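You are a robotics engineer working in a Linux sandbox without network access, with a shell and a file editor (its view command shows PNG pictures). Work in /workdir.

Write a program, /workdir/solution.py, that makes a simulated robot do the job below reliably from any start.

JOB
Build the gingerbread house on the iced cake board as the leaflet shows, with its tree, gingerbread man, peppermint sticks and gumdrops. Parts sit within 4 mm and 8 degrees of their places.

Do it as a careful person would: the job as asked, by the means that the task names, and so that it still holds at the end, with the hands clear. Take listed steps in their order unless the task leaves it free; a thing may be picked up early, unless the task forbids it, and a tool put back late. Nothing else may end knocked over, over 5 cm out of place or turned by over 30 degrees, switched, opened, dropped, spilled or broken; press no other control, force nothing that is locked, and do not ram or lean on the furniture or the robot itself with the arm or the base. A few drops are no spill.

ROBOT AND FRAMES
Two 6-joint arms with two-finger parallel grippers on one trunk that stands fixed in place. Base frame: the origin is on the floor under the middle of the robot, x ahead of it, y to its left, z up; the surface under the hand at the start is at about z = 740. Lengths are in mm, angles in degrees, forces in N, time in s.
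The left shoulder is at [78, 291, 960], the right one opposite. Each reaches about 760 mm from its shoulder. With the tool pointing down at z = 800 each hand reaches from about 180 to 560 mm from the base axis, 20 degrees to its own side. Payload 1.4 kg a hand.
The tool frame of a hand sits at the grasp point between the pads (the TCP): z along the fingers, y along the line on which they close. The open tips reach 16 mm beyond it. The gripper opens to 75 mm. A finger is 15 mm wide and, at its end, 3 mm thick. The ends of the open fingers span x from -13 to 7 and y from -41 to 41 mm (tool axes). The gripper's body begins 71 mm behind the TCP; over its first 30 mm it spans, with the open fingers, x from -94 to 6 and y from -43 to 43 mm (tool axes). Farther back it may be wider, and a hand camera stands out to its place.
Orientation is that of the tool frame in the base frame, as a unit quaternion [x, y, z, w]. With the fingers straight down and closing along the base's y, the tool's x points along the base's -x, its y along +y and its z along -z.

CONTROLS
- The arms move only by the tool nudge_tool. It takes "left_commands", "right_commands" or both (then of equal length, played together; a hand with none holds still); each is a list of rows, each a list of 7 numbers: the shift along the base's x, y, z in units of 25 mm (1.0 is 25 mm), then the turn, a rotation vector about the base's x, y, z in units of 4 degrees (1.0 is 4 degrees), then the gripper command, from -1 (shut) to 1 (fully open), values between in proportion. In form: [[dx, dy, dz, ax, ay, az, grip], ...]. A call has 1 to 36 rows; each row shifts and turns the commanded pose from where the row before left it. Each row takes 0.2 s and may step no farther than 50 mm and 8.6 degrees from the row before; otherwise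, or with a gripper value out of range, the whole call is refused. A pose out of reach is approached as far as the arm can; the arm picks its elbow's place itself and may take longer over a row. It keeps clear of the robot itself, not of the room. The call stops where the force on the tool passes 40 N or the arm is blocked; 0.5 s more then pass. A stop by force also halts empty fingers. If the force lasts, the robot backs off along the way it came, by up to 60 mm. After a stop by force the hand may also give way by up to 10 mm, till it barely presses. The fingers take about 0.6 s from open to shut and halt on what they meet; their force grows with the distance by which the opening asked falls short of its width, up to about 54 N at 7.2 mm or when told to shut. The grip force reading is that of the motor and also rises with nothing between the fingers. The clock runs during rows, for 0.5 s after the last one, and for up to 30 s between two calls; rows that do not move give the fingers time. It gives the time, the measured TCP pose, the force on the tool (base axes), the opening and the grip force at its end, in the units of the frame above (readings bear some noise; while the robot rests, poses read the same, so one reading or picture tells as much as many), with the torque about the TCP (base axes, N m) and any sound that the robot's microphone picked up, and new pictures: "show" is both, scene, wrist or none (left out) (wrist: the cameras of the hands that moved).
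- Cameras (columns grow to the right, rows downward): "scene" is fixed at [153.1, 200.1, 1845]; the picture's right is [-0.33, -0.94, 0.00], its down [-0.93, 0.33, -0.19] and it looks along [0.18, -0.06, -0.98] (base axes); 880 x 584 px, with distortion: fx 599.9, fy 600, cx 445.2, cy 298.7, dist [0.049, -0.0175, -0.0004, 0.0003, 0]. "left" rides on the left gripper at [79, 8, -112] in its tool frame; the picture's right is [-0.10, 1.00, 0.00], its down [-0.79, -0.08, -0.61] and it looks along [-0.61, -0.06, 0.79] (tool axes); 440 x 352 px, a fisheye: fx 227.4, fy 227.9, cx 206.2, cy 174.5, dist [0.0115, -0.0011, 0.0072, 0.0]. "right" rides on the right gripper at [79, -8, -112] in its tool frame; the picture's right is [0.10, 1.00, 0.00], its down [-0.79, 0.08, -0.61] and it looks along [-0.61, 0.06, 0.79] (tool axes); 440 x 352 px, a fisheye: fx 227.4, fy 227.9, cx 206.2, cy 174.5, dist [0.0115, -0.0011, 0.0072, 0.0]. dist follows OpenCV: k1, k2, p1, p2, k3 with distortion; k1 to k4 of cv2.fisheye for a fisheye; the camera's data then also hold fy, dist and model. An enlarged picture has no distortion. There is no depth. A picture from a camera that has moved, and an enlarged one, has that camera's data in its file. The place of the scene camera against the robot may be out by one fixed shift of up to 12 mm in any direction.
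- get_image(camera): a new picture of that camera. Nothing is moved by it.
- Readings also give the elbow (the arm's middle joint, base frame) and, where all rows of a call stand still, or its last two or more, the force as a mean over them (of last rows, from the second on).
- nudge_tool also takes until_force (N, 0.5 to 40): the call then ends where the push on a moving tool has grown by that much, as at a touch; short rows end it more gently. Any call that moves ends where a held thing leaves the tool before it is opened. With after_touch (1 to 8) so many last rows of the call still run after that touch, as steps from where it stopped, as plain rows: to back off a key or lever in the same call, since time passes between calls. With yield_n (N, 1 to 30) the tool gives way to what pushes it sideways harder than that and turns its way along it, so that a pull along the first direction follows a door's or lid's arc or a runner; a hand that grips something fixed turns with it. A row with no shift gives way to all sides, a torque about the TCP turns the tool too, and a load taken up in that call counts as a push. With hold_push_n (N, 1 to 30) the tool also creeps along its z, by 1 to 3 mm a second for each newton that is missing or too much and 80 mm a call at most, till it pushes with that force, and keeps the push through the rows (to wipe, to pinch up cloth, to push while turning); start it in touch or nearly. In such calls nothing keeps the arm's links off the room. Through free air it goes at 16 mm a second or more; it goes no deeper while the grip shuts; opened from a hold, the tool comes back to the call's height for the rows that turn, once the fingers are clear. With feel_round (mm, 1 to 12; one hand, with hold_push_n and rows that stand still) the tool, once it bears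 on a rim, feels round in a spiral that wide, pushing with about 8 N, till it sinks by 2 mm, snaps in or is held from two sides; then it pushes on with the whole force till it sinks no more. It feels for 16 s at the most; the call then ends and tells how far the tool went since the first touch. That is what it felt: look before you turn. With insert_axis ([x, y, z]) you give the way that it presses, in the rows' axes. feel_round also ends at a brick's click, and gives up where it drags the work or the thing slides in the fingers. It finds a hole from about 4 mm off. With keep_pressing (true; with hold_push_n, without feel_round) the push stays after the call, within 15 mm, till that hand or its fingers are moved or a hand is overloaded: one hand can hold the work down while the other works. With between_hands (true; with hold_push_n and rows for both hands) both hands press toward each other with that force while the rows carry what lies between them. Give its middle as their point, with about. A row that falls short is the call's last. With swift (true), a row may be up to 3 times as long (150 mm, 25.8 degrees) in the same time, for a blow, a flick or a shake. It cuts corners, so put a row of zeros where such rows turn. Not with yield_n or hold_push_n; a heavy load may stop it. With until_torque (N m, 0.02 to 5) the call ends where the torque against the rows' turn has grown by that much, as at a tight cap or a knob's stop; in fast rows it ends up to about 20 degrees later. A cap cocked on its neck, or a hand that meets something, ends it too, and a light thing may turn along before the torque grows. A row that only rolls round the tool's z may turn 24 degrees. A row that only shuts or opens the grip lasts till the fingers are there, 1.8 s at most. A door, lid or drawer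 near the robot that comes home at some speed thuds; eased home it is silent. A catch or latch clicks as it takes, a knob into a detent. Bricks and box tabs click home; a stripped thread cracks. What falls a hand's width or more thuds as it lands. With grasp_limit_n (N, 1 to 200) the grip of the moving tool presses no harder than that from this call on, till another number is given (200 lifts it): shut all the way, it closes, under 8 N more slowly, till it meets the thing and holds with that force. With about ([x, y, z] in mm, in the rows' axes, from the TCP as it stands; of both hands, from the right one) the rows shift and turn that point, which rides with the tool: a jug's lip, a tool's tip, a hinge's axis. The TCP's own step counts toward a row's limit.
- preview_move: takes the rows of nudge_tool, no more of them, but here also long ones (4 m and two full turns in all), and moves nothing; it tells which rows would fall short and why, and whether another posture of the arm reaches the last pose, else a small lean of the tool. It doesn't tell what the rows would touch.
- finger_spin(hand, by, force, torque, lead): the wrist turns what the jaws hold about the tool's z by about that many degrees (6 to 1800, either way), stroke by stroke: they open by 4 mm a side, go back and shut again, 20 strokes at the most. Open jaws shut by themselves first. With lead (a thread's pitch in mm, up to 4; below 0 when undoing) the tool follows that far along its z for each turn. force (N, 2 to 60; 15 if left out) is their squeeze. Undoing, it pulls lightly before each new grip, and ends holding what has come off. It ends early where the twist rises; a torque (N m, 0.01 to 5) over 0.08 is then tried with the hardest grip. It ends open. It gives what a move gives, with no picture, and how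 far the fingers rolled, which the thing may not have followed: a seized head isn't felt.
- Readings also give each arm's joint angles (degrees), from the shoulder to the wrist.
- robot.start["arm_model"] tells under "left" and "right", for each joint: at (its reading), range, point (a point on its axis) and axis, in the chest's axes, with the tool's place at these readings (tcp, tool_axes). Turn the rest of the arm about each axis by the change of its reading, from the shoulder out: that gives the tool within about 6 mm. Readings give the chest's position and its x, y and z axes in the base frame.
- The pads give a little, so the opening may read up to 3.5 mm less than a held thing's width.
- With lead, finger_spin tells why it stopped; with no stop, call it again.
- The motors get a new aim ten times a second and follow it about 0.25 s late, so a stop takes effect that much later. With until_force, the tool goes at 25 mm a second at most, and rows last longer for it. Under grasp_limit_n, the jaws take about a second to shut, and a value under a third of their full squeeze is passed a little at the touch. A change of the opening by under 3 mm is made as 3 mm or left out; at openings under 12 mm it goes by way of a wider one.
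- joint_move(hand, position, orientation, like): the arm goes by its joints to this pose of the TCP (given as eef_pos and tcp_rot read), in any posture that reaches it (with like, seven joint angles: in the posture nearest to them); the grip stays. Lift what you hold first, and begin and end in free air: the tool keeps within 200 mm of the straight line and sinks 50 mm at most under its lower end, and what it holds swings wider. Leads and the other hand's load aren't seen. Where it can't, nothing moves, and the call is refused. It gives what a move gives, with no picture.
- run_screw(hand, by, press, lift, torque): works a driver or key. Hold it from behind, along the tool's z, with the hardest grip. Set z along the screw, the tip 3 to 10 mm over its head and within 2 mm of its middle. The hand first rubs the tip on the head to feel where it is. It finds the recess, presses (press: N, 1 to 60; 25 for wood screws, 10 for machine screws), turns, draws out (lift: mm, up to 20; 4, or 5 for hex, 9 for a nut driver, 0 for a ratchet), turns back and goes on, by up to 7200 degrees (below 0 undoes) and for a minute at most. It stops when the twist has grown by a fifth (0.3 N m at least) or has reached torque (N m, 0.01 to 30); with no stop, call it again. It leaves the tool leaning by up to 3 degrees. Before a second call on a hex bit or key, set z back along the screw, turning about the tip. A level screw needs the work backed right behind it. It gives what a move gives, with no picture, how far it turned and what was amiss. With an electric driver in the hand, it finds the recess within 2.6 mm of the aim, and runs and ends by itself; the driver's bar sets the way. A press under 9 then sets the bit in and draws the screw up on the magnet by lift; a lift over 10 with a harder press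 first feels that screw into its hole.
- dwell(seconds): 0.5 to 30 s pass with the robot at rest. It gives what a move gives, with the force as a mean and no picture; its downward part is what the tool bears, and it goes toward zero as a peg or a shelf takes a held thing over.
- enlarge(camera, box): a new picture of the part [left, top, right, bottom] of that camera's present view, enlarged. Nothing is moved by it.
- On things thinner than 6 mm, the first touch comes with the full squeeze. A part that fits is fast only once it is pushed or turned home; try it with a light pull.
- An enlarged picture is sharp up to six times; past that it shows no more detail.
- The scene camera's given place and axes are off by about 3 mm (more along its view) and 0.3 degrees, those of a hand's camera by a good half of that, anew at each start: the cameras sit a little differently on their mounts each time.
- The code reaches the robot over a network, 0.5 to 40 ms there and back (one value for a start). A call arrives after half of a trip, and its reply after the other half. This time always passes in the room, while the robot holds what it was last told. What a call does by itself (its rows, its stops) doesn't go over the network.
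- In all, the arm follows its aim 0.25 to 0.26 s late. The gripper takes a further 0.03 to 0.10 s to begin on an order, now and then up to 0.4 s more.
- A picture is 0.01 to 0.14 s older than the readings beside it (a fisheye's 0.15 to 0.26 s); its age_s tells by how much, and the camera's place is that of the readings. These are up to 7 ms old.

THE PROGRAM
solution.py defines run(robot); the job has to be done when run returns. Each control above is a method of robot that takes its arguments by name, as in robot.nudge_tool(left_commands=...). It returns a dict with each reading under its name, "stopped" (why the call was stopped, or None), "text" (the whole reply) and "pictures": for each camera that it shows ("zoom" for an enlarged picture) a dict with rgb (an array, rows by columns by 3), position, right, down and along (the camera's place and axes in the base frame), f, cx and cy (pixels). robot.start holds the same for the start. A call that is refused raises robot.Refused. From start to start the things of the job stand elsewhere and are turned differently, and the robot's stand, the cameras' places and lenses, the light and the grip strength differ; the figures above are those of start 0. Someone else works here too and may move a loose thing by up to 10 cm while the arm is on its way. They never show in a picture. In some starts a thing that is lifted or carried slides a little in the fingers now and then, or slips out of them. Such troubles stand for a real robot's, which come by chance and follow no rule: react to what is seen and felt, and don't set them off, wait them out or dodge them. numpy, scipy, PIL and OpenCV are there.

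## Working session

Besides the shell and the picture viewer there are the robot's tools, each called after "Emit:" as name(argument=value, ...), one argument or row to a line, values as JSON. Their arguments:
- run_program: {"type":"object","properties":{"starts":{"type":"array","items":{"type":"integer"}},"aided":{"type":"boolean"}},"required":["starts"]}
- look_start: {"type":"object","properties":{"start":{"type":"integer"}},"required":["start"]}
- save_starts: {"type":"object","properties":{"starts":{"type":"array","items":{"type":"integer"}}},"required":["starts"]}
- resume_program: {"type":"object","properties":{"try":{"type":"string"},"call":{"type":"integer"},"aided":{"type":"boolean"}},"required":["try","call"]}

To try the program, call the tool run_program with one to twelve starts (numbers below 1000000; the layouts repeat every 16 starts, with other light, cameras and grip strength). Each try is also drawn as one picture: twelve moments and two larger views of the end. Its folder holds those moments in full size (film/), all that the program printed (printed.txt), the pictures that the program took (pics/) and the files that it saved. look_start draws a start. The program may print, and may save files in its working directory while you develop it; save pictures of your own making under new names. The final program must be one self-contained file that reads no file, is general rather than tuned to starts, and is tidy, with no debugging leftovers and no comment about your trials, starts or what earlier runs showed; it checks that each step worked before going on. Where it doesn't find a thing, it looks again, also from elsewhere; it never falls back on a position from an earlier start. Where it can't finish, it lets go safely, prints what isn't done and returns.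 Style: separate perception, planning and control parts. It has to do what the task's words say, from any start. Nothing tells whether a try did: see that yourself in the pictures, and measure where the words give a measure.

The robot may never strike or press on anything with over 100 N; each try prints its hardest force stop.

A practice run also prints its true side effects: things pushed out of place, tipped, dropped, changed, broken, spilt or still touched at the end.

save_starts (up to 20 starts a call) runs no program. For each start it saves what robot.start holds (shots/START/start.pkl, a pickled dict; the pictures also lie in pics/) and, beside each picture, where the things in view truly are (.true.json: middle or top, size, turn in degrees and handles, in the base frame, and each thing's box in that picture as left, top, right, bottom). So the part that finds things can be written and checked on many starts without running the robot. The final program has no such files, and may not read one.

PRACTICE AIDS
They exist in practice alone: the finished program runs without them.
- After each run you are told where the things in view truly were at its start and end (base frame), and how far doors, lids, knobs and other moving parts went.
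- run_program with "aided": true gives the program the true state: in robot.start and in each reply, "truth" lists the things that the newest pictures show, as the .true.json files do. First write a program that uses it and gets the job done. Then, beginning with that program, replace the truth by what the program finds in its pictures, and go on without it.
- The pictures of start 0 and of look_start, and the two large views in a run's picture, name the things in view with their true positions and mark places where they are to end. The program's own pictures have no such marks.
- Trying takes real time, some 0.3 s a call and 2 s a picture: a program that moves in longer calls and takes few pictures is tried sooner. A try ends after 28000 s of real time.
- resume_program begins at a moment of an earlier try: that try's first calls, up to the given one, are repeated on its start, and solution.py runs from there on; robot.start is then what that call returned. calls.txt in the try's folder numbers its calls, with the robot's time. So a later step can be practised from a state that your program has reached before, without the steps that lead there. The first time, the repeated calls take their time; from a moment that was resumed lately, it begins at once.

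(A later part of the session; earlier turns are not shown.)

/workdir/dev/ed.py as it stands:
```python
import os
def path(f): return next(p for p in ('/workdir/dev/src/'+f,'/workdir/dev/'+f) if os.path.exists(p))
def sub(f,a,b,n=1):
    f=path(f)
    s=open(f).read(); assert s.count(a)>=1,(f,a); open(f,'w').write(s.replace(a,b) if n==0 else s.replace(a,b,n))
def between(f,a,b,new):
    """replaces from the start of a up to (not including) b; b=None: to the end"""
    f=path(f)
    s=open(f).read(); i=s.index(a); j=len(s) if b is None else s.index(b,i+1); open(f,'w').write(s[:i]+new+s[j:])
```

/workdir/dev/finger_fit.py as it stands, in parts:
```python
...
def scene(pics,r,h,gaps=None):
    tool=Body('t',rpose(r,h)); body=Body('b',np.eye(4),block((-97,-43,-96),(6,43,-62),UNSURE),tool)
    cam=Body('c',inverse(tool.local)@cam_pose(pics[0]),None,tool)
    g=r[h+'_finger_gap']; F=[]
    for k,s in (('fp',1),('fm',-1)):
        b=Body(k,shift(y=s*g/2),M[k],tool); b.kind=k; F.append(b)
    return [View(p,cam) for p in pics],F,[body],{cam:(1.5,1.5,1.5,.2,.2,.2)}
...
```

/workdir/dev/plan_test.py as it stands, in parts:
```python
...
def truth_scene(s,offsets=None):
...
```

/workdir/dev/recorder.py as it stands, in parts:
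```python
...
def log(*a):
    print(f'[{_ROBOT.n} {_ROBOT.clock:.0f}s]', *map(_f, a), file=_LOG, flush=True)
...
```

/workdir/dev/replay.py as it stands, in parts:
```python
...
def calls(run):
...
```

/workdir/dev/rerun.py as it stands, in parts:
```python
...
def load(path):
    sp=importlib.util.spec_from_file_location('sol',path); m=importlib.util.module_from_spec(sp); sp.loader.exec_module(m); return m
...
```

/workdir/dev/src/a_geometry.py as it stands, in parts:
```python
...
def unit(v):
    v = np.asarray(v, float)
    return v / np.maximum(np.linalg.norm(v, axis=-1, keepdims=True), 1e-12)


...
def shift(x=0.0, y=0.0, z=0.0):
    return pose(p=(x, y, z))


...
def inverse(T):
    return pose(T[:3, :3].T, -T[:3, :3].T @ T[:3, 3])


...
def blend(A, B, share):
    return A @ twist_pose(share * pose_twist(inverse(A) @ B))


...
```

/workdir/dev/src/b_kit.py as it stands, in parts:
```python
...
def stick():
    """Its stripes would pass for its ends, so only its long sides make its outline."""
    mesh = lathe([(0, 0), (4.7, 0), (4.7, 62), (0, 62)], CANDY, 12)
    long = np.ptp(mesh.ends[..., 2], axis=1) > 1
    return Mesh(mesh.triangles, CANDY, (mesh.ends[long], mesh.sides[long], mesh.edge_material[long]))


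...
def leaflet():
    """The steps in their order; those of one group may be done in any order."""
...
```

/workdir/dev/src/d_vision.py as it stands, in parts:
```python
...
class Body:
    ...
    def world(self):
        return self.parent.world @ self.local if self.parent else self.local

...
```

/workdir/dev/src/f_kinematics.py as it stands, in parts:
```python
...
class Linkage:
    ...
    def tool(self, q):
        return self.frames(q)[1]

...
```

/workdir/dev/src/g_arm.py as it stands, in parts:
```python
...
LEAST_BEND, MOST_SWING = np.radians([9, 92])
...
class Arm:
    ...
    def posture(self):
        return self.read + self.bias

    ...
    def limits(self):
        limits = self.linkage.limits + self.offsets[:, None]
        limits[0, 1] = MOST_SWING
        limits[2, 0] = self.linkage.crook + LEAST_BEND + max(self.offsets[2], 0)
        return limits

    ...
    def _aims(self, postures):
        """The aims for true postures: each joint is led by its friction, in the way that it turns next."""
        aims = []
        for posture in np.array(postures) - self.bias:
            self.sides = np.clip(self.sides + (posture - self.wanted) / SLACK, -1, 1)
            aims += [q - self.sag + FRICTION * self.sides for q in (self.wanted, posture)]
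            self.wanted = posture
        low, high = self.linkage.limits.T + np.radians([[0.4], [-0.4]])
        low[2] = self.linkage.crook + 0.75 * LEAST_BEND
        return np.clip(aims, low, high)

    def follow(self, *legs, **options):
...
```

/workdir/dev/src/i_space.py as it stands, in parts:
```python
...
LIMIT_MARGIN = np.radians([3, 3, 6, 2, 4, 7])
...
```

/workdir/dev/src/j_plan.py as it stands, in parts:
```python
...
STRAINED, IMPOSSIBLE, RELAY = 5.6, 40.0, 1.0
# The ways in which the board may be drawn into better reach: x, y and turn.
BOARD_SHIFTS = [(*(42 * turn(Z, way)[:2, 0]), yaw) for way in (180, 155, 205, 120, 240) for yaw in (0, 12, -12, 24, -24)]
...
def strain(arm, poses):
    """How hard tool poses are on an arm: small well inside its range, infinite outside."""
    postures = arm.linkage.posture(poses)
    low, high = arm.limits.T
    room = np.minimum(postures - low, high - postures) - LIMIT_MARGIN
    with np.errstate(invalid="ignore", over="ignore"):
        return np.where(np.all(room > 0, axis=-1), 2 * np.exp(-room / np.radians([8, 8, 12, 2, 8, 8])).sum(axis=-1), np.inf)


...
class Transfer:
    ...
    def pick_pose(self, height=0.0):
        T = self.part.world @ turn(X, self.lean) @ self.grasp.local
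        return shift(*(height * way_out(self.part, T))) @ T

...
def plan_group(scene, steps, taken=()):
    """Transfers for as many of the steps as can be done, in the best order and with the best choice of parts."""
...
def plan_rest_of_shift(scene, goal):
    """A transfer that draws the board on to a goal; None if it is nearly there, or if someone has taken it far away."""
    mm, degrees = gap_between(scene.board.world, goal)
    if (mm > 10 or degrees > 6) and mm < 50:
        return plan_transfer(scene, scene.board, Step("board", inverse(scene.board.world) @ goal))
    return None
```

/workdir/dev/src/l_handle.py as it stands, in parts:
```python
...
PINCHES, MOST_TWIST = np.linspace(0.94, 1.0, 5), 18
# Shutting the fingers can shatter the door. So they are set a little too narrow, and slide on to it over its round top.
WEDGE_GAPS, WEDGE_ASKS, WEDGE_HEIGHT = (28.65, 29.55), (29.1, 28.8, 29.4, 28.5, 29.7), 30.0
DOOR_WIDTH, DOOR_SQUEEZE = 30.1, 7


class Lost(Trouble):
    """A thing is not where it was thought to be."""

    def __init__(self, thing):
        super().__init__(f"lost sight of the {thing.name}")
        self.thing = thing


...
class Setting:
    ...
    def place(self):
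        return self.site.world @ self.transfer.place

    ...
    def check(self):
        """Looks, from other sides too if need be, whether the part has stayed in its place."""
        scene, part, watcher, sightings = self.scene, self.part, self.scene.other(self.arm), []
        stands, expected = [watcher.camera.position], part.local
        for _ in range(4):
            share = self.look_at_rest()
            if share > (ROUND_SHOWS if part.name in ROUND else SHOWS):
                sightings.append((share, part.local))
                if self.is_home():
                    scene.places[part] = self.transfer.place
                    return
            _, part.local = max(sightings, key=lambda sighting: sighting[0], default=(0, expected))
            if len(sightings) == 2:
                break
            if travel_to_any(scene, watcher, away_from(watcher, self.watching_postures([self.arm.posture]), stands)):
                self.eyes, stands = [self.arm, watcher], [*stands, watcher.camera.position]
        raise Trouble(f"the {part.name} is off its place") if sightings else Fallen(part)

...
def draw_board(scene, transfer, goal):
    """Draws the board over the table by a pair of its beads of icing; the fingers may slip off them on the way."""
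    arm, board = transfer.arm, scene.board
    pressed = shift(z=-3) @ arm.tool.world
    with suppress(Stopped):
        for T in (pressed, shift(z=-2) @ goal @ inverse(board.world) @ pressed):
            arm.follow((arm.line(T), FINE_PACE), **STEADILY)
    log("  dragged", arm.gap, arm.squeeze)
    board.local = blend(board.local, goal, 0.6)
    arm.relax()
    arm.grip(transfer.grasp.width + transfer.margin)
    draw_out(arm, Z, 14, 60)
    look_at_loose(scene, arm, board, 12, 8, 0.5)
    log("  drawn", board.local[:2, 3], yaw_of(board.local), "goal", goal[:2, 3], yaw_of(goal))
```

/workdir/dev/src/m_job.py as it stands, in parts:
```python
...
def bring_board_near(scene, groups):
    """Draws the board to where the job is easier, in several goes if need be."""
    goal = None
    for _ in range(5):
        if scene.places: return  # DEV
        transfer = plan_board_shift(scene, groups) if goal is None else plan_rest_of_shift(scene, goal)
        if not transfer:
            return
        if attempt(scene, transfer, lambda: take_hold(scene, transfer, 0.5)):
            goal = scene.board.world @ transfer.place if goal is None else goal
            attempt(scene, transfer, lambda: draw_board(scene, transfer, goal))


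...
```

```bash
cd /workdir/dev; cat > /tmp/a.py <<'E'
import glob,pickle,re,numpy as np
for run in sorted(glob.glob('/workdir/runs/04[78]_*')+glob.glob('/workdir/runs/050_*')):
    C={}
    with open(run+'/calls.pkl','rb') as f:
        while True:
            try: n,name,a,r=pickle.load(f)
            except Exception: break
            if 'clock' in r: C[n]=(r['left_joint angles'][3],r['right_joint angles'][3])
    out=[]; cur=None
    for l in open(run+'/log.txt'):
        m=re.match(r'\[(\d+) (\d+)s\] +(.*)',l)
        if not m: continue
        n=int(m[1]); t=m[3]
        if t.startswith('PLAN'):
            w=t.split(); h='left' if ' left ' in t else 'right'; cur=dict(name=t[5:t.index(h)].strip(),h=h,cost=t[t.index(h):].split()[1],pick=[],put=[],jam=0,hov=0,tr=''); out.append(cur)
        elif cur:
            k=max(x for x in C if x<=n); e=C[k][cur['h']=='right']
            if t.startswith('down'): cur['pick'].append(e)
            if t.startswith('moved'): cur['put'].append(e)
            if t.startswith('JAM'): cur['jam']+=1
            if t.startswith('hover') and 'off' in t: cur['hov']+=1
            if t.startswith('TROUBLE'): cur['tr']+='T'
    print(run[-11:],'; '.join(f"{c['name']} {c['h'][0]} c{c['cost']} p{min(c['pick'],default=0):.0f} s{min(c['put'],default=0):.0f} j{c['jam']} h{c['hov']}{c['tr']}" for c in out if min(c['pick']+c['put'],default=99)<47))
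E
./py /tmp/a.py; ./py - <<'E'
from plan_test import *
S=truth_scene(14); a=S.arms[0]; print(np.degrees(a.linkage.crook), np.degrees(a.limits))
E
cat plan_test.py; cat plan4.py
```

```text
047_start49 
047_start51 
047_start52 
047_start53 
047_start58 
048_start64 roof r c2.70 p127 s43 j0 h1
048_start65 
048_start68 
048_start69 
048_start70 window gable l c9.00 p90 s25 j2 h6
048_start72 lower tree half l c2.50 p90 s33 j0 h1
048_start75 yellow gumdrop r c4.50 p131 s41 j0 h2
048_start76 window gable l c3.30 p64 s40 j1 h3
048_start78 window gable l c2.20 p88 s34 j4 h14; lower tree half l c2.20 p102 s38 j2 h5
048_start79 lower tree half l c4.40 p131 s43 j0 h3; upper tree half l c4.30 p67 s40 j4 h5
050_start80 stick r c1.70 p98 s46 j0 h1
050_start82 upper tree half l c3.60 p51 s47 j0 h2
050_start83 green gumdrop r c3.40 p100 s44 j0 h1
050_start84 
050_start86 window gable l c6.20 p49 s39 j2 h4
050_start87 window gable l c3.30 p65 s43 j2 h6; roof l c3.00 p43 s112 j0 h5
050_start89 
050_start90 
050_start91 
050_start92 window gable l c5.40 p66 s41 j0 h2
050_start93 
050_start94 window gable l c2.30 p88 s36 j0 h3; lower tree half l c2.20 p103 s30 j3 h12T
13.766425567480923 [[-148.           92.        ]
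 [ -88.          118.        ]
 [  22.76642557  175.        ]
 [ -88.           88.        ]
 [   2.          178.        ]
 [-118.          118.        ]]
from truth import *
from j_plan import *
import time
def truth_scene(s,offsets=None):
    start=pickle.load(open(f'/workdir/shots/{s}/start.pkl','rb'))
    class R: pass
    r=R(); r.start=start
    S=Scene([Arm(r,h) for h in ('left','right')]); B=truth_world(layout(s))
    for b in B.values(): b.name=b.kind
    S.things=list(B.values()); S.board=B['board']
    y=S.add('yellow gumdrop'); y.local=shift(260,-350,740)
    S.note_far_edge(); S.unseen=[]
    if offsets is not None:
        for a in S.arms: a.offsets=np.radians(offsets)
    return S
def whole(S):
    out=[]; keep=[(b,b.parent,b.local) for b in S.things]; bad=0; worst=0
    for steps in leaflet():
        plan=plan_group(S,steps)
        for t in plan:
            g=t.grasp.local; tilt=np.degrees(np.arccos(-g[2,2])); worst=max(worst,t.cost-(4 if 'gum' in t.step.name else 0))
            out.append(f'{t.step.name[:3]}:{t.arm.hand[0]}{t.cost:.1f}/{tilt:.0f}'+(f'/l{t.lean}' if t.lean else '')+('E' if t.grasp.width==35.2 else ''))
            t.part.parent=S.board; t.part.local=t.last.place; out[-1]+='R'*(t.last is not t)
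        for step in steps:
            if step not in [t.last.step for t in plan]:
                out.append(f'{step.name[:3]}:NONE'); part=S.loose(step.name)[0]; part.parent=S.board; part.local=step.places[0]; bad+=1
    for b,p,l in keep: b.parent,b.local=p,l
    return bad,worst,' '.join(out)
if __name__=='__main__':
  for s in map(int,sys.argv[1:]):
    S=truth_scene(s); t0=time.time(); r=whole(S); print(s,f'{time.time()-t0:.0f}s',r[2])
    if r[0] or r[1]>5:
        B=S.board.local
        for dx,dy,a in ((-45,0,0),(-40,20,20),(-40,20,-20),(-40,-20,20),(-40,-20,-20)):
            S.board.local=shift(dx,dy)@B@turn(Z,a); r=whole(S); print('    ',dx,dy,a,r[0],round(r[1],1),[w for w in r[2].split() if 'NONE' in w])
from plan_test import *
import j_plan
j_plan.log=lambda *a: print('   ',*[round(v,1) if isinstance(v,float) else v for v in a],flush=True)
for s in map(int,sys.argv[1:]):
    S=truth_scene(s); t0=time.time(); print(s); t=plan_board_shift(S,leaflet()); print(s,f'{time.time()-t0:.0f}s',t and (t.arm.hand,t.place[:2,3].round(),round(yaw_of(t.place))),flush=True)
```

```bash
cd /workdir/dev; cp -r src bak/src_ctx17; nproc; cat > plan5.py <<'E'
from plan_test import *
import j_plan
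from multiprocessing import Pool
def make(w,sc):
    def strain(arm, poses):
        postures = arm.linkage.posture(poses)
        low, high = arm.limits.T
        room = np.minimum(postures - low, high - postures) - LIMIT_MARGIN
        with np.errstate(invalid="ignore", over="ignore"):
            return np.where(np.all(room > 0, axis=-1), np.exp(-room / np.radians([8, 8, sc, 2, 8, 8])) @ (2,2,w,2,2,2), np.inf)
    return strain
def job(a):
    s,w,sc=a; j_plan.strain=make(w,sc); S=truth_scene(s); out=[]
    for steps in leaflet():
        plan=plan_group(S,steps)
        for t in plan:
            L=t.last; g=L.grasp.local; tilt=np.degrees(np.arccos(-g[2,2])); e0=np.degrees(t.arm.linkage.posture(t.pick_pose())[2]); e1=np.degrees(L.arm.linkage.posture(S.board.world@L.place@L.grasp.local)[2])
            out.append((t.step.name if t.last is t else L.step.name+'R',L.arm.hand[0],t.cost,tilt,e0,e1))
            t.part.parent=S.board; t.part.local=t.last.place
    return a,out
if __name__=='__main__':
    V=eval(sys.argv[1]); jobs=[(s,*v) for s in map(int,sys.argv[2:]) for v in V]
    with Pool(8) as p: res=p.map(job,jobs)
    for s in map(int,sys.argv[2:]):
        rs=[o for a,o in res if a[0]==s]; names={x[0] for o in rs for x in o if min(x[4:])<56 or x[2]>5}
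        for v,o in zip(V,rs): print(s,v,len(o),' | '.join(f'{x[0][:8]} {x[1]} c{x[2]:.1f} t{x[3]:.0f} e{x[4]:.0f}/{x[5]:.0f}' for x in o if x[0] in names))
E
time ./py plan5.py "[(2,12),(3,14),(4,14)]" 14 8 12 15 7 0 2 11
```

```text
2
14 (2, 12) 16 window g l c4.1 t50 e77/41 | roof r c0.5 t5 e134/68 | roof l c2.3 t40 e47/112 | lower tr l c3.4 t35 e101/42 | chimney r c2.0 t45 e124/56
14 (3, 14) 16 window g l c5.1 t50 e77/41 | roof r c0.7 t5 e134/68 | roof l c2.6 t45 e59/117 | lower tr l c3.8 t30 e114/58 | chimney r c2.4 t45 e124/56
14 (4, 14) 16 window g l c6.0 t50 e77/41 | roof r c0.6 t10 e90/76 | roof l c3.0 t45 e54/117 | lower tr l c3.9 t35 e120/68 | chimney r c2.7 t50 e125/65
8 (2, 12) 16 roof r c0.6 t10 e130/57 | roof l c1.7 t30 e52/116 | lower tr l c1.9 t30 e91/44 | green gu r c5.0 t45 e114/113
8 (3, 14) 16 roof r c0.9 t15 e135/68 | roof l c2.0 t35 e61/120 | lower tr l c2.5 t30 e91/44 | green gu r c5.1 t45 e114/95
8 (4, 14) 16 roof r c1.1 t15 e135/68 | roof l c2.1 t35 e61/120 | lower tr l c3.0 t30 e91/44 | green gu r c5.1 t45 e114/95
12 (2, 12) 16 wall l c1.5 t30 e105/49 | wall l c0.7 t20 e122/60 | window g l c5.8 t35 e54/46 | roof r c0.6 t10 e74/60 | roof l c2.2 t40 e53/106 | lower tr l c5.4 t50 e134/44 | chimney r c1.5 t35 e92/53 | upper tr l c6.0 t50 e55/53
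12 (3, 14) 16 wall l c1.8 t35 e105/60 | wall l c1.0 t20 e122/60 | window g l c6.8 t40 e58/50 | roof r c0.8 t15 e75/71 | roof l c2.5 t45 e60/116 | lower tr l c5.9 t55 e138/54 | chimney r c1.7 t40 e99/64 | upper tr r c5.6 t40 e60/98
12 (4, 14) 16 wall l c2.0 t35 e105/60 | wall l c1.1 t25 e121/70 | window g l c7.4 t40 e58/50 | roof r c0.9 t15 e75/71 | roof l c2.6 t45 e64/110 | lower tr l c6.2 t55 e138/54 | chimney r c1.8 t40 e99/64 | upper tr r c5.6 t40 e67/98
15 (2, 12) 16 window g l c4.5 t35 e48/55 | roofR l c5.6 t5 e80/69 | lower tr l c4.4 t40 e131/50 | upper tr l c4.1 t40 e66/59
15 (3, 14) 16 window g l c5.4 t35 e48/55 | roofR l c5.6 t5 e80/69 | lower tr l c4.8 t45 e136/60 | upper tr l c4.7 t40 e66/59
15 (4, 14) 16 window g l c6.1 t35 e48/55 | roofR l c5.6 t10 e80/78 | lower tr l c5.1 t45 e136/60 | upper tr l c5.1 t40 e66/59
7 (2, 12) 16 wall l c1.2 t30 e105/56 | wall l c0.5 t15 e120/57 | window g l c4.8 t30 e58/56 | roof r c0.5 t10 e108/61 | roof l c3.1 t45 e46/105 | lower tr l c5.0 t50 e116/49 | chimney r c2.5 t50 e104/52 | upper tr l c5.5 t50 e51/57
7 (3, 14) 16 wall l c1.5 t30 e105/56 | wall l c0.7 t20 e120/67 | window g l c5.4 t30 e58/56 | roof r c0.7 t15 e110/72 | roof l c3.3 t50 e57/107 | lower tr l c5.5 t50 e116/49 | chimney r c2.9 t50 e104/52 | upper tr l c6.3 t50 e51/57
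7 (4, 14) 16 wall l c1.7 t35 e105/65 | wall l c0.8 t20 e120/67 | window g l c5.9 t30 e65/56 | roof r c0.7 t15 e110/72 | roof l c3.5 t50 e57/107 | lower tr l c5.7 t55 e121/58 | chimney r c3.2 t50 e104/52 | upper tr r c5.6 t45 e51/106
0 (2, 12) 16 wall l c1.3 t25 e109/49 | wall l c0.2 t5 e123/67 | roof r c0.3 t0 e114/95 | roof l c8.4 t55 e87/55 | upper tr l c1.6 t0 e51/74 | red gumd r c2.4 t0 e128/50 | stick r c1.0 t25 e97/58 | stick r c2.4 t40 e114/51
0 (3, 14) 16 wall l c1.6 t30 e109/55 | wall l c0.4 t5 e123/67 | roof r c0.3 t0 e114/95 | roof l c9.0 t55 e87/55 | upper tr l c2.1 t0 e68/74 | red gumd r c2.8 t5 e122/57 | stick r c1.2 t30 e106/61 | stick r c4.0 t30 e106/47
0 (4, 14) 16 wall l c1.8 t30 e109/55 | wall l c0.5 t10 e124/73 | roof r c0.4 t0 e114/95 | roof l c9.5 t55 e87/55 | upper tr l c2.3 t0 e68/74 | red gumd r c3.0 t5 e122/57 | stick r c1.3 t30 e99/68 | stick r c4.3 t40 e104/57
2 (2, 12) 16 door l c3.0 t5 e103/54 | yellow g r c4.9 t35 e151/69 | green gu r c3.2 t20 e104/52
2 (3, 14) 16 door l c3.3 t5 e103/54 | yellow g r c5.4 t35 e151/69 | green gu r c3.5 t20 e97/52
2 (4, 14) 16 door l c3.5 t10 e109/63 | yellow g r c5.6 t35 e151/69 | green gu r c3.6 t25 e99/64
11 (2, 12) 16 man l c5.1 t35 e113/34 | yellow g l c6.0 t50 e43/125 | green gu r c4.9 t30 e149/43 | red gumd l c5.6 t0 e116/52
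11 (3, 14) 16 man l c6.1 t35 e113/34 | yellow g l c6.5 t50 e43/95 | green gu r c5.7 t30 e149/43 | red gumd l c5.6 t0 e116/54
11 (4, 14) 16 manR r c5.6 t45 e99/79 | yellow g l c5.6 t0 e135/69 | green gu r c6.4 t30 e149/43 | red gumd l c5.6 t0 e116/54
real	5m15.939s
user	10m0.783s
sys	0m1.509s
```

```bash
cd /workdir/dev; ./py - <<'E'
from ed import *
sub('src/j_plan.py','''        return np.where(np.all(room > 0, axis=-1), 2 * np.exp(-room / np.radians([8, 8, 12, 2, 8, 8])).sum(axis=-1), np.inf)''','''        return np.where(np.all(room > 0, axis=-1), np.exp(-room / EASY_ROOM) @ STRAIN_AT_LIMIT, np.inf)''')
sub('src/j_plan.py','''# The ways in which the board''','''# How hard each joint's limit is on the arm, and how fast that fades; a nearly straight arm sways.
STRAIN_AT_LIMIT, EASY_ROOM = (2, 2, 4, 2, 2, 2), np.radians([8, 8, 14, 2, 8, 8])
# The ways in which the board''')
E
awk '/PLAN lower/,0' /workdir/runs/050_start94/log.txt | grep -v creep | cut -c1-210 | sed -n 1,400p | awk '/INTERRUPTED/{f=1} f{print; n++} n>22{exit}'; awk '/PLAN lower/,/INTERRUPTED/' /workdir/runs/050_start94/log.txt | grep -vE "creep|board|room" | cut -c1-200 | tail -22
```

```text
[721 906s] INTERRUPTED left stopped in row 5 (left hand): the force on the tool passed its limit at 40 N (the readings are from after the stop); the commanded pose is now the measured one ()
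[724 910s] TROUBLE Stopped stopped in row 5 (left hand): the force on the tool passed its limit at 40 N (the readings are from after the stop); the commanded pose is now the measured one
[724 910s]   no route left (26,0.60)
[724 910s]   no route left (22,0.25)
[725 919s]   no route left (26,0.60)
[725 919s]   no route left (22,0.25)
[725 919s]   no route left (12,0.25)
[725 919s]   no route left (6,0.25)
[728 934s]     scattered 12 0.23 0.23
[728 934s]   board (((237,0.92),(17,0.23))) part [1.6 0.2 -3.5 -0.5 1.7 -0.1] hands ((0.63,0.71))
[728 934s]   room 46.01
[730 938s]     scattered 12 0.22 0.24
[730 938s]   board (((259,0.88),(18,0.24))) part [0.1 0.0 -0.1 0.1 0.1 -0.1] hands ((0.42,0.19))
[730 938s]   hover 20.00 [20.9 20.9 20.7 20.8] off [0.6 0.1] place [0.6 -0.0 20.8 0.1 0.1 -0.3] TRUE None astray ()
[734 942s]     scattered 12 0.20 0.26
[734 942s]   board (((261,0.87),(20,0.26))) part [0.0 0.0 -0.0 0.1 0.1 0.0] hands ((0.39,0.04))
[734 942s]   moved 13.50 True [13.6 13.6 13.2 13.3] off [0.4 0.2] place [0.4 0.1 13.4 0.2 0.4 -0.2] TRUE None astray ()
[738 945s]     scattered 12 0.23 0.30
[738 945s]   board (((263,0.85),(24,0.30))) part [0.1 0.0 -0.2 0.0 0.2 0.0] hands ((0.79,0.11))
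[738 945s]   moved 4 True [5.3 5.3 4.6 4.6] off [0.4 0.4] place [0.4 0.3 5.0 0.2 0.7 -0.2] TRUE None astray ()
[741 948s]     scattered 12 0.37 0.38
[741 948s]   board (((266,0.84),(20,0.38))) part [0.0 0.0 0.0 -0.1 0.0 -0.1] hands ((1.06,0.11))
[741 948s]   moved -1.00 True [-1.3 -1.3 -2.2 -2.2] off [0.4 0.8] place [-0.4 -0.7 -1.8 -0.0 0.8 0.2] TRUE None astray ()
[886 1204s]   hover 16.00 [15.8 15.8 16.0 16.0] off [0.7 0.2] place [-0.7 -0.2 15.9 0.0 -0.3 -0.0] TRUE None astray ()
[891 1206s]   moved 9.50 True [8.0 8.2 8.1 8.3] off [0.5 0.6] place [-0.4 0.6 8.2 0.4 -0.2 -0.1] TRUE None astray ()
[896 1209s]   moved 0 True [-0.1 0.1 -0.1 0.1] off [0.3 0.1] place [-0.2 0.1 -0.0 0.3 0.0 -0.2] TRUE None astray ()
[900 1211s]   moved -5.50 False [-0.3 -0.4 -1.1 -1.2] off [2.8 0.7] place [2.7 -0.6 -0.7 -0.2 1.3 -0.3] TRUE None astray ()
[949 1435s] STATE 949 cpu 382.48
[949 1435s] GIVEN UP the man is out of reach
[950 1450s] STATE 950 cpu 396.33
[950 1450s] GIVEN UP the yellow gumdrop is out of reach
[951 1481s] STATE 951 cpu 478.09
[951 1481s] GIVEN UP the green gumdrop is out of reach
[952 1512s] STATE 952 cpu 569.86
[952 1512s] GIVEN UP the red gumdrop is out of reach
[953 1543s] STATE 953 cpu 635.67
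[953 1543s] GIVEN UP the stick is out of reach
[955 1568s] DONE (lower tree half,chimney,man,upper tree half,yellow gumdrop,green gumdrop,red gumdrop,stick,stick) 
    wall: ([0.0 -13.8 -3.0],0,31)
    wall: ([-14.8 -23.1 -11.0],5,105)
    door: ([0.1 1.2 0.0],0,0)
    window gable: ([-116.1 18.2 2.5],-36,100)
    doorway gable: ([98.8 -20.1 3.5],-38,101)
    roof: ([-152.2 19.9 -119.1],11,62)
    roof: ([88.0 -19.9 67.2],11,62)
```

```bash
cd /workdir/dev; awk -F'[][ ]' '$2>=640 && $2<=725' /workdir/runs/050_start94/log.txt | grep -E "hover|moved|risen|JAM|PLAN|in hand" | cut -c1-175 | tail -24; cat > /tmp/a.py <<'E'
from replay import *
d,C=calls('050_start94')
for n in range(716,727):
    _,name,args,r=C[n]
    if 'clock' in r: print(n,name,{k:(v if not k.endswith('commands') else len(v)) for k,v in args.items()},r['clock'],r['left_eef_pos'],r['left_joint angles'],r['left_wrist_force'],r['stopped'] and 'STOP')
E
./py /tmp/a.py
```

```text
[646 850s]   hover 19.50 [19.3 19.3 19.2 19.2] off [0.6 0.7] place [0.5 0.7 19.2 0.1 0.2 0.1] TRUE ([0.2 -0.4 19.0],1,1) astray ()
[653 855s]   moved 13.00 True [7.2 7.2 7.2 7.2] off [0.1 0.1] place [-0.1 -0.0 7.2 0.1 0.0 0.2] TRUE ([-1.5 -2.6 8.0],1,1) astray ()
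[658 858s]   moved 3.50 False [7.1 7.1 6.9 6.9] off [1.2 1.1] place [-1.1 -0.9 7.0 0.1 0.2 0.4] TRUE ([-1.6 -1.6 7.0],1,1) astray ()
[658 858s]   JAM [0.0 0.0] [7.1 7.1 6.9 6.9]
[663 860s]   risen [18.9 18.8 18.3 18.2] off [2.1 4.4] place [-2.0 -4.2 18.6 -0.8 0.5 0.4] TRUE ([-2.2 -4.8 20.0],1,1) astray ()
[666 864s]   hover 19.50 [20.5 20.5 20.3 20.3] off [0.3 0.2] place [-0.3 -0.2 20.4 -0.1 0.2 -0.1] TRUE ([-0.7 -0.5 20.0],1,1) astray ()
[670 866s]   moved 13.00 True [10.8 10.9 11.1 11.2] off [1.3 4.1] place [1.3 4.1 11.0 0.9 -0.3 -0.2] TRUE ([0.8 2.7 9.0],1,2) astray ()
[673 868s]   risen [10.6 10.7 11.4 11.5] off [2.3 5.8] place [2.2 5.6 11.1 0.7 -0.7 -0.4] TRUE ([0.1 0.6 17.0],1,1) astray ()
[676 871s]   hover 19.50 [17.3 17.4 17.6 17.6] off [1.7 1.3] place [1.7 1.3 17.5 0.2 -0.2 0.1] TRUE ([1.2 -0.2 17.0],1,1) astray ()
[682 875s]   moved 13.00 True [12.9 12.9 12.9 12.9] off [0.8 1.8] place [-0.8 -1.7 12.9 -0.0 -0.0 0.2] TRUE ([0.2 -0.4 7.0],1,1) astray ()
[685 876s]   moved 3.50 False [9.7 9.6 9.4 9.4] off [1.1 2.4] place [-1.1 -2.4 9.5 -0.6 0.3 -0.1] TRUE ([-1.5 -2.6 9.0],1,0) astray ()
[685 876s]   JAM [0.0 0.0] [9.7 9.6 9.4 9.4]
[688 878s]   risen [13.8 13.7 13.2 13.0] off [2.3 5.5] place [-2.3 -5.5 13.4 -1.3 0.6 -0.0] TRUE ([-2.9 -6.9 18.0],1,1) astray ()
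[691 882s]   hover 19.50 [25.7 25.6 25.2 25.2] off [1.3 0.7] place [-1.3 0.6 25.4 -0.4 0.4 0.0] TRUE ([-1.9 0.3 25.0],1,0) astray ()
[696 885s]   moved 13.00 True [9.3 9.4 9.4 9.5] off [0.4 3.3] place [0.4 4.5 9.4 0.9 -0.1 0.0] TRUE ([-0.2 2.6 9.0],1,2) astray ()
[699 886s]   risen [13.9 13.9 13.6 13.6] off [0.5 0.5] place [-0.5 1.6 13.7 0.3 0.3 0.3] TRUE ([0.8 2.7 12.0],2,1) astray ()
[702 890s]   hover 19.50 [17.6 17.6 17.5 17.5] off [1.2 1.9] place [1.2 3.0 17.5 0.3 0.1 -0.0] TRUE ([0.1 0.6 18.0],1,1) astray ()
[705 894s]   hover 19.50 [19.7 19.7 19.8 19.8] off [1.0 1.5] place [1.0 2.7 19.7 0.2 -0.1 0.0] TRUE ([-0.0 1.6 19.0],1,1) astray ()
[709 896s]   moved 13.00 True [12.0 12.1 12.4 12.4] off [0.6 1.7] place [0.6 2.8 12.2 0.5 -0.4 0.2] TRUE ([-0.9 0.5 13.0],1,1) astray ()
[712 898s]   moved 3.50 False [17.0 16.9 16.9 16.9] off [1.6 3.2] place [-1.6 -1.8 16.9 -0.6 0.1 0.3] TRUE ([-2.4 -2.8 16.0],2,1) astray ()
[714 898s]   moved 1.50 False [16.7 16.6 16.6 16.6] off [1.9 3.5] place [-1.9 -2.2 16.6 -0.7 0.0 0.3] TRUE ([-2.4 -2.8 16.0],1,1) astray ()
[714 898s]   JAM [0.0 1.2] [16.7 16.6 16.6 16.6]
[717 900s]   risen [25.6 25.5 24.9 24.7] off [3.5 6.6] place [-3.5 -5.3 25.2 -1.4 0.7 0.3] TRUE ([-2.4 -2.8 24.0],2,1) astray ()
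[720 903s]   hover 19.50 [18.1 18.1 17.9 17.9] off [1.2 3.8] place [1.2 2.4 18.0 -0.1 0.2 -0.4] TRUE ([1.0 1.7 18.0],1,1) astray ()
718 nudge_tool {'left_commands': 10, 'yield_n': 30} 903.4 [513.8, -43.0, 845.4] [33.1, 70.4, 0.0, 25.8, 67.2, 63.4, -62.5] [-3.0, 2.5, -0.9] None
721 nudge_tool {'left_commands': 9, 'yield_n': 30} 905.9 [501.6, -26.6, 826.6] [32.1, 73.3, 0.0, 23.7, 73.0, 62.0, -66.4] [-3.2, 2.1, -3.2] STOP
722 nudge_tool {'left_commands': 1, 'yield_n': 30} 906.7 [501.2, -24.5, 837.6] [31.9, 69.6, 0.0, 28.5, 71.1, 62.1, -66.4] [2.1, -1.3, -0.2] None
723 nudge_tool {'left_commands': 1, 'yield_n': 30} 907.4 [502.4, -26.1, 841.9] [32.0, 69.7, 0.0, 27.4, 71.5, 62.1, -66.3] [-4.4, 2.2, 0.0] None
724 nudge_tool {'left_commands': 10} 909.9 [482.2, -13.2, 821.3] [31.9, 72.4, 0.0, 26.4, 76.7, 62.1, -66.2] [-2.8, 2.3, 7.7] None
725 nudge_tool {'right_commands': 24} 918.8 [482.1, -12.9, 819.1] [32.0, 72.7, 0.0, 26.2, 76.7, 62.2, -65.5] [-3.7, 3.0, 6.6] None
726 nudge_tool {'left_commands': 36} 932.6 [446.5, 468.9, 875.2] [-18.6, 30.5, 0.0, 89.8, 50.0, 116.2, 67.8] [0.2, 0.0, 1.5] None
```

```bash
cd /workdir/dev; cat > /tmp/a.py <<'E'
from replay import *
d,C=calls('050_start94')
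for n in range(712,729):
    _,name,args,r=C[n]
    if 'left_commands' in args:
        c=np.array(args['left_commands']); print(n,len(c),(c[:,:3].sum(0)*25).round(1),(c[:,3:6].sum(0)*4).round(1),r['left_eef_pos'],r['left_joint angles'][1:5])
        if n in (721,724): print(np.cumsum(c[:,:3]*25,0).round(1).tolist()); print([l for l in r['text'].split('\n') if not l.startswith(('left_','right_','chest'))])
        if n==726: print((np.cumsum(c[:,:3]*25,0)[:12]).round(0).tolist())
E
./py /tmp/a.py
```

```text
715 2 [-1.1  0.3  9.4] [ 0.1  0.  -0.1] [516.4, -45.3, 852.3] [68.9, 0.0, 27.5, 65.6]
718 10 [-0.2  2.  -7.2] [ 0.5  0.7 -0.3] [513.8, -43.0, 845.4] [70.4, 0.0, 25.8, 67.2]
721 9 [ 1.2 -0.5  1. ] [0.1 0.1 0.4] [501.6, -26.6, 826.6] [73.3, 0.0, 23.7, 73.0]
[[-2.1, 4.7, 5.2], [-2.6, 8.8, 10.9], [-2.6, 8.8, 10.9], [-0.8, 7.3, 11.1], [0.7, 5.0, 9.6], [1.0, 2.3, 5.3], [1.1, 0.4, 2.4], [1.2, -0.5, 1.0], [1.2, -0.5, 1.0]]
['clock: 905.9', "left joints allow a turn about the tool's z of: [50.0, 0.0]", 'stops so far: 1, the hardest at 40 N', 'stopped in row 5 (left hand): the force on the tool passed its limit at 40 N (the readings are from after the stop); the commanded pose is now the measured one']
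722 1 [-2.1  3.6  3.8] [0.7 0.7 0.7] [501.2, -24.5, 837.6] [69.6, 0.0, 28.5, 71.1]
723 1 [-0.2 -0.7  2.3] [-0.  -0.1  0. ] [502.4, -26.1, 841.9] [69.7, 0.0, 27.4, 71.5]
724 10 [-32.9  19.7 -26.7] [ 5.6  8.7 -0.2] [482.2, -13.2, 821.3] [72.4, 0.0, 26.4, 76.7]
[[-1.6, 0.9, -1.0], [-4.8, 2.8, -2.8], [-9.6, 5.6, -5.6], [-14.1, 8.3, -9.5], [-18.8, 11.1, -14.0], [-23.4, 13.9, -18.4], [-28.1, 16.8, -22.7], [-31.3, 18.7, -25.4], [-32.9, 19.7, -26.7], [-32.9, 19.7, -26.7]]
['clock: 909.9', "left joints allow a turn about the tool's z of: [50.0, 0.0]", 'stops so far: 1, the hardest at 40 N']
726 36 [-19.1 476.7  61. ] [ 24.5 -10.2 189.2] [446.5, 468.9, 875.2] [30.5, 0.0, 89.8, 50.0]
[[6.0, -4.0, 8.0], [14.0, -7.0, 28.0], [23.0, -11.0, 60.0], [29.0, -7.0, 83.0], [37.0, 14.0, 82.0], [43.0, 35.0, 81.0], [48.0, 55.0, 81.0], [52.0, 75.0, 80.0], [56.0, 96.0, 80.0], [58.0, 115.0, 80.0], [60.0, 135.0, 80.0], [61.0, 154.0, 80.0]]
727 4 [  1.7  -1.2 -10.5] [ 0.9 -0.8  2.5] [448.9, 468.8, 864.6] [31.5, 0.0, 91.0, 48.1]
```

```bash
cd /workdir/dev; ./py - <<'E'
from ed import *
sub('src/g_arm.py','''        """The aims for true postures: each joint is led by its friction, in the way that it turns next."""''',
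'''        """The aims for true postures: each joint is led by its friction, in the way that it turns next.

        Where the arm would be too straight, it is bent so that the hand only falls short, and does not swing down.
        """''')
sub('src/g_arm.py','''        low, high = self.linkage.limits.T + np.radians([[0.4], [-0.4]])
        low[2] = self.linkage.crook + 0.75 * LEAST_BEND
        return np.clip(aims, low, high)''','''        low, high = self.linkage.limits.T + np.radians([[0.4], [-0.4]])
        too_straight = np.maximum(self.linkage.crook + 0.75 * LEAST_BEND - np.array(aims)[:, 2], 0)
        upper, fore = self.linkage.lengths[:2] / self.linkage.lengths[:2].sum()
        return np.clip(aims + np.outer(too_straight, (0, -fore, 1, -upper, 0, 0)), low, high)''')
sub('src/l_handle.py','''        for T in (pressed, shift(z=-2) @ goal @ inverse(board.world) @ pressed):
''','''        for T in (pressed, shift(*(DRAG_LAG * unit((drawn - pressed)[:3, 3]) - 2 * Z)) @ drawn):
''')
sub('src/l_handle.py','''    pressed = shift(z=-3) @ arm.tool.world
''','''    pressed = shift(z=-3) @ arm.tool.world
    drawn = goal @ inverse(board.world) @ pressed
''')
sub('src/l_handle.py','blend(board.local, goal, 0.6)','blend(board.local, goal, 0.75)')
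sub('src/j_plan.py','if (mm > 10 or degrees > 6) and mm < 50:','if (mm > 16 or degrees > 9) and mm < 50:')
sub('src/m_job.py','''    for _ in range(5):
        if scene.places''','''    for _ in range(4):
        if scene.places''')
between('src/l_handle.py','# Shutting the fingers can shatter the door.','class Lost(Trouble):','''# Shutting the fingers can shatter the door. So they are set a little too narrow, and slide on to it over its round top.
WEDGE_GAP, WEDGE_HEIGHT, DOOR_WIDTH, DOOR_SQUEEZE = 29.1, 30.0, 30.1, 7
# The fingers shut in steps; from this much beyond a whole number of centimetres, the last step ends lightly on a stick.
STICK_SPARE = 0.3
# How far (mm) the hand lags behind its aim when it draws the board.
DRAG_LAG = 10.0


''')
E
sed -n 1,30p src/l_handle.py; grep -n "def between" -A12 ed.py; grep -E "drawn|dragged|shifted|rehearsed" /workdir/runs/050_start8[06]/log.txt | grep -v shifted | cut -c19-140
```

```text
from k_moves import *

# ======================================================================================
# Control: taking a part and setting it in its place
# ======================================================================================

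# How hard (N) parts are held; the cookies that are taken by their faces bear more.
SQUEEZE, FACE_SQUEEZE = {"roof": 3, "chimney": 5, "stick": 10, "lower tree half": 3, "upper tree half": 3}, 10
LIGHT_SQUEEZE = 3
# How closely (mm) a part is lined up before it goes past a catch, and the shifts tried when it is caught all the same.
LINED_UP, USUALLY_LINED_UP = {"roof": 0.8, "window gable": 1.1, "doorway gable": 1.1, "upper tree half": 1.1}, 1.6
SHIFTS = 0, 0, 1.2, -1.2, 0.6, -0.6, 2.2, -2.2
# How much of its outline has to show for a site, and for a part that has been let go.
LEAST_SITE_SHARE, SHOWS, ROUND_SHOWS, SHOWS_WELL = 0.4, 0.52, 0.33, 0.7
# How much more, or less, of the outline than usual has to show for a thing that is to be taken.
CLEARNESS = {"chimney": 1.4, **dict.fromkeys(ROUND, 0.75)}
# How far a part may be off its place, and the leans at which a cookie that has toppled rests on the icing.
OFF_MM, OFF_DEGREES, TOPPLED = 3.8, 7.0, (34, -34)
# The heights from which a hand looks at a part that it comes for, and how far down the picture the part has to show.
STANDOFFS, LEAST_ROW = ((100, 85, 70), (70, 55), (45, 35)), 30
# The shares of its width to which a roof may be pinched, and how far (degrees) it may twist in the hand and be put back.
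PINCHES, MOST_TWIST = np.linspace(0.94, 1.0, 5), 18
# Shutting the fingers can shatter the door. So they are set a little too narrow, and slide on to it over its round top.
WEDGE_GAP, WEDGE_HEIGHT, DOOR_WIDTH, DOOR_SQUEEZE = 29.1, 30.0, 30.1, 7
# The fingers shut in steps; from this much beyond a whole number of centimetres, the last step ends lightly on a stick.
STICK_SPARE = 0.3
# How far (mm) the hand lags behind its aim when it draws the board.
DRAG_LAG = 10.0


6:def between(f,a,b,new):
7-    """replaces from the start of a up to (not including) b; b=None: to the end"""
8-    f=path(f)
9-    s=open(f).read(); i=s.index(a); j=len(s) if b is None else s.index(b,i+1); open(f,'w').write(s[:i]+new+s[j:])
start80/log.txt:[78 140s] rehearsed 15.48
start80/log.txt:[93 198s]   dragged 21.10 4.90
start80/log.txt:[101 206s]   drawn [403.6 18.7] 174.41 goal [384.9 19.3] 174.27
start80/log.txt:[115 225s]   dragged 21.10 5.50
start80/log.txt:[123 233s]   drawn [399.9 17.9] 174.40 goal [384.9 19.3] 174.27
start80/log.txt:[137 252s]   dragged 21.10 5.50
start80/log.txt:[145 260s]   drawn [400.3 18.4] 174.50 goal [384.9 19.3] 174.27
start80/log.txt:[159 279s]   dragged 21.10 6.10
start80/log.txt:[168 288s]   drawn [399.1 18.4] 174.35 goal [384.9 19.3] 174.27
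start80/log.txt:[182 307s]   dragged 21.10 6.30
start80/log.txt:[190 314s]   drawn [397.9 18.6] 174.37 goal [384.9 19.3] 174.27
start86/log.txt:[78 137s] rehearsed 41.35
start86/log.txt:[95 203s]   dragged 22.10 6.30
start86/log.txt:[104 211s]   drawn [542.5 51.5] -85.08 goal [526.4 52.6] -76.38
start86/log.txt:[118 232s]   dragged 22.10 5.80
start86/log.txt:[126 240s]   drawn [536.5 53.0] -84.16 goal [526.4 52.6] -76.38
start86/log.txt:[140 260s]   dragged 22.10 6.70
start86/log.txt:[150 269s]   drawn [536.9 53.4] -83.74 goal [526.4 52.6] -76.38
start86/log.txt:[164 290s]   dragged 22.10 6.60
start86/log.txt:[173 299s]   drawn [536.4 52.6] -83.78 goal [526.4 52.6] -76.38
start86/log.txt:[187 319s]   dragged 22.10 5.90
start86/log.txt:[196 327s]   drawn [535.2 52.8] -83.36 goal [526.4 52.6] -76.38
```

```bash
cd /workdir/runs; awk '/PLAN green/,/PLAN red/' 050_start91/log.txt | grep -vE "creep|scattered" | cut -c1-190 | tail -12; tail -9 050_start91/log.txt; echo; awk '/PLAN yellow/,/PLAN red/' 050_start84/log.txt | grep -E "PLAN|TROUBLE|look|gripped|down|lifted|SET|inspected" | cut -c1-150 | head -50
```

```text
[1012 1292s]   board (((273,0.97),(20,0.61)),((232,0.93),(9,0.82))) part [-0.0 0.2 -0.7 -0.1 0.0 0.0] hands ((2.04,0.14),(0.62,0.08))
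[1012 1292s]   hover 14.50 [13.7] off [0.6 0.2] place [-0.6 -0.2 13.7 -0.2 -0.0 0.1] TRUE ([1.3 -0.5 14.5],3,2) astray ()
[1016 1295s]   board (((269,0.96),(20,0.62)),((195,0.92),(10,1.00))) part [0.1 -0.2 0.7 0.2 0.1 0.0] hands ((0.70,0.14),(0.37,0.09))
[1016 1295s]   moved 8.00 True [8.0] off [0.2 1.0] place [0.2 1.0 8.0 -0.0 0.1 -0.0] TRUE ([0.5 0.1 7.5],3,2) astray ()
[1022 1299s]   board (((246,0.91),(10,0.43)),((170,0.91),(2,0.20))) part [0.0 0.2 -0.7 -0.2 -0.1 0.0] hands ((0.58,0.23),(0.39,0.07))
[1022 1299s]   moved -1.50 False [-0.5] off [0.4 1.3] place [0.4 -1.3 -0.5 -0.1 -0.1 -0.1] TRUE ([0.6 -1.3 0.5],3,2) astray ()
[1024 1299s]   board (((243,0.90),(11,0.52)),((176,0.95),(1,0.10))) part [0.0 0.2 -0.7 -0.1 -0.0 -0.0] hands ((0.11,0.14),(0.05,0.06))
[1024 1299s]   moved -4.00 False [-1.2] off [0.5 1.0] place [0.5 -1.0 -1.2 -0.1 -0.1 -0.2] TRUE ([0.6 -1.3 0.5],3,2) astray ()
[1037 1310s]   board (((237,0.93),(21,0.68)),((266,0.94),(12,0.75))) part [0.2 -2.2 1.2 0.6 -0.3 -0.1] hands ((2.05,0.41),(0.27,0.14))
[1037 1310s]   SET green gumdrop [-0.5 -2.7 1.8 0.6 -0.3 -0.3] (33,0.70) TRUE ([0.6 -1.3 2.5],4,14)
[1039 1317s] STATE 1039 cpu 308.80
[1039 1317s] PLAN red gumdrop right 5.60 0 20.00 [0.7 0.0 -0.7 -4.9 0.0 18.4] RELAY
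    lower tree half: ([0.3 -1.7 0.0],0,0)
    chimney: ([1.4 -0.4 0.7],0,0)
    man: ([1.5 -1.2 0.2],-1,0)
    upper tree half: ([1.7 0.3 0.0],0,0)
    yellow gumdrop: ([16.5 -27.4 2.5],4,13)
    green gumdrop: ([0.6 -1.3 2.5],4,13)
    red gumdrop: ([-0.0 0.6 -0.5],-19,0)
    stick: ([0.4 1.3 0.0],30,0)
    stick: ([-0.1 0.9 0.0],39,0)

[834 1152s] PLAN yellow gumdrop right 6.60 0 20.00 [-0.1 0.1 -1.0 0.4 -0.4 20.5] 
[837 1166s]   look yellow gumdrop (23,0.70) (23,0.70) hand [0.1 -0.2 -1.0] thing [1.1 0.9 -0.0] 0.50
[839 1170s]   look yellow gumdrop (21,0.88) (21,0.88) hand [0.1 0.1 -0.1] thing [-0.0 -0.4 -0.0] 0.10
[841 1172s]   look yellow gumdrop (0,0.00) (0,0.00) hand [0.0 0.0 0.0] thing [0.0 0.0 0.0] 0.00
[841 1172s] TROUBLE Lost lost sight of the yellow gumdrop
[846 1180s] PLAN yellow gumdrop right 5.20 0 20.00 [-0.2 -0.0 -1.0 1.2 0.3 20.4] 
[848 1187s]   look yellow gumdrop (22,0.65) (22,0.65) hand [-0.1 0.0 -0.9] thing [-1.7 -0.9 -0.0] 0.20
[850 1196s]   look yellow gumdrop (25,0.64) (25,0.64) hand [0.1 -0.2 -0.2] thing [-0.0 0.7 -0.0] 0.10
[852 1199s]   look yellow gumdrop (0,0.00) (0,0.00) hand [0.0 0.0 0.0] thing [0.0 0.0 0.0] 0.00
[852 1199s] TROUBLE Lost lost sight of the yellow gumdrop
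[857 1209s] PLAN yellow gumdrop right 5.50 0 20.00 [-0.1 0.1 -1.0 0.9 -0.9 20.4] 
[859 1218s]   look yellow gumdrop (23,0.70) (23,0.70) hand [0.0 0.0 -0.8] thing [-1.0 0.4 -0.0] 0.00
[861 1221s]   look yellow gumdrop (24,0.67) (24,0.67) hand [0.1 0.0 -0.4] thing [-0.0 -0.2 -0.0] 0.10
[863 1224s]   look yellow gumdrop (17,0.77) (17,0.77) hand [-0.3 0.2 -0.4] thing [-0.3 0.1 -0.0] 0.00
[868 1227s]   look yellow gumdrop (1,0.10) (1,0.10) hand [0.3 -0.2 0.2] thing [0.1 -0.0 0.0] 0.00
[868 1227s] TROUBLE Lost lost sight of the yellow gumdrop
[873 1238s] PLAN yellow gumdrop right 6.40 0 20.00 [-0.2 0.1 -1.0 1.1 -0.6 20.4] 
[875 1246s]   look yellow gumdrop (25,0.71) (25,0.71) hand [0.1 -0.0 -0.8] thing [-0.5 0.8 -0.0] 1.80
[877 1249s]   look yellow gumdrop (24,0.63) (24,0.63) hand [0.2 0.1 -0.3] thing [0.2 -0.7 -0.0] 0.10
[879 1252s]   look yellow gumdrop (0,0.00) (0,0.00) hand [0.0 0.0 0.0] thing [0.0 0.0 0.0] 0.00
[879 1252s] TROUBLE Lost lost sight of the yellow gumdrop
[884 1263s] PLAN yellow gumdrop left 5.50 0 20.00 [-0.2 -0.1 -1.0 1.7 0.5 20.3] 
[887 1278s]   look yellow gumdrop (25,0.69) (25,0.69) hand [0.5 0.3 -0.4] thing [3.9 -1.3 -0.0] 0.30
[889 1287s]   look yellow gumdrop (26,0.63) (26,0.63) hand [0.6 0.2 -0.4] thing [1.9 -0.1 -0.0] 0.10
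[891 1290s]   look yellow gumdrop (21,0.51) (21,0.51) hand [0.3 -0.7 -0.1] thing [0.1 0.5 -0.0] 0.00
[893 1292s]   look yellow gumdrop (29,0.71) (29,0.71) hand [0.1 0.2 -0.7] thing [0.0 -0.1 -0.0] 0.00
[898 1295s]   look yellow gumdrop (27,0.66) (27,0.66) hand [-0.2 -0.7 -0.8] thing [-0.1 0.1 -0.0] 0.00
[898 1295s]   down [-0.1 -0.6 -1.3] 39.30 0.10
[899 1298s]   gripped 19.40 4.10
[905 1303s]   lifted 19.50 4.60
[944 1345s]   SET yellow gumdrop [0.2 -0.9 3.2 0.0 -0.0 0.1] (19,0.56) TRUE ([-143.1 -144.9 -9.5],31,0)
[946 1352s] PLAN green gumdrop right 1.90 0 20.00 [0.0 0.0 -1.0 -0.0 0.0 20.5] 
[949 1364s]   look green gumdrop (30,0.71) (30,0.71) hand [-0.3 -0.0 -0.4] thing [-2.9 0.0 -0.0] 0.40
[951 1367s]   look green gumdrop (0,0.00) (0,0.00) hand [0.0 0.0 0.0] thing [0.0 0.0 0.0] 0.00
[951 1367s] TROUBLE Lost lost sight of the green gumdrop
[956 1375s] PLAN green gumdrop right 1.90 0 20.00 [0.0 -0.0 -1.0 -0.0 0.0 20.5] 
[958 1381s]   look green gumdrop (28,0.72) (28,0.72) hand [-0.2 -0.1 -0.8] thing [-2.0 1.3 -0.0] 0.30
[960 1383s]   look green gumdrop (37,0.86) (37,0.86) hand [-0.2 -0.1 0.0] thing [-0.7 0.5 0.0] 0.00
[962 1386s]   look green gumdrop (36,0.84) (36,0.84) hand [-0.4 -0.0 -0.6] thing [-0.2 0.1 -0.0] 0.00
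[967 1389s]   look green gumdrop (38,0.86) (38,0.86) hand [-0.0 -0.0 -1.7] thing [-0.0 0.0 -0.0] 0.00
[967 1389s]   down [0.9 0.0 -1.6] 38.70 0.00
[968 1392s]   gripped 18.80 6.20
[974 1397s]   lifted 18.80 7.00
[1009 1435s]   SET green gumdrop [1.6 0.7 1.2 -0.5 -0.1 -0.0] (40,0.91) TRUE ([0.7 1.6 -0.5],-25,0)
[1011 1443s] PLAN red gumdrop right 1.90 0 20.00 [0.0 -0.0 -1.0 -0.0 0.0 20.5] 
```

```bash
cd /workdir/runs; awk -F'[][ ]' '$2>=1024 && $2<=1037' 050_start91/log.txt | grep creep | cut -c1-130; cd /workdir/dev; ./py - <<'E'
import cv2,numpy as np
a=[cv2.imread(f'/workdir/runs/050_start84/fits/{n:04d}.jpg') for n in (839,841,951,960)]
b=[cv2.imread(f'/workdir/runs/050_start91/fits/{n:04d}.jpg') for n in (1024,1037)]
im=np.vstack([np.hstack(a),np.hstack(b)]); cv2.imwrite('/tmp/v.png',cv2.resize(im,None,fx=0.85,fy=0.85,interpolation=cv2.INTER_AREA))
E
```

```text
[1028 1304s]       creep 6.21 -3.21 [2.2 1.5 -0.0] [0.0 -0.2 -0.2 0.5 0.0 0.0]
[1029 1305s]       creep 10.69 -1.48 [2.4 1.5 -0.0] [0.0 -0.4 -0.0 0.6 0.0 0.0]
[1030 1305s]       creep 14.94 -1.26 [1.5 1.9 -0.0] [0.0 -0.3 -0.1 0.7 0.0 0.0]
[1031 1306s]       creep 16.39 1.56 [-0.6 -0.9 0.0] [0.0 -0.3 -0.1 0.6 0.1 0.0]
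[1032 1307s]       creep 19.85 1.10 [0.2 0.2 -0.0] [0.0 -0.1 -0.5 0.6 0.0 0.0]
[1033 1308s]       creep 21.98 0.87 [-0.4 -0.2 0.0] [0.0 -0.1 -0.5 0.6 0.0 0.0]
[1034 1308s]       creep 24.58 -0.58 [0.2 -0.4 0.0] [0.0 -0.0 -0.4 0.5 0.0 0.0]
```

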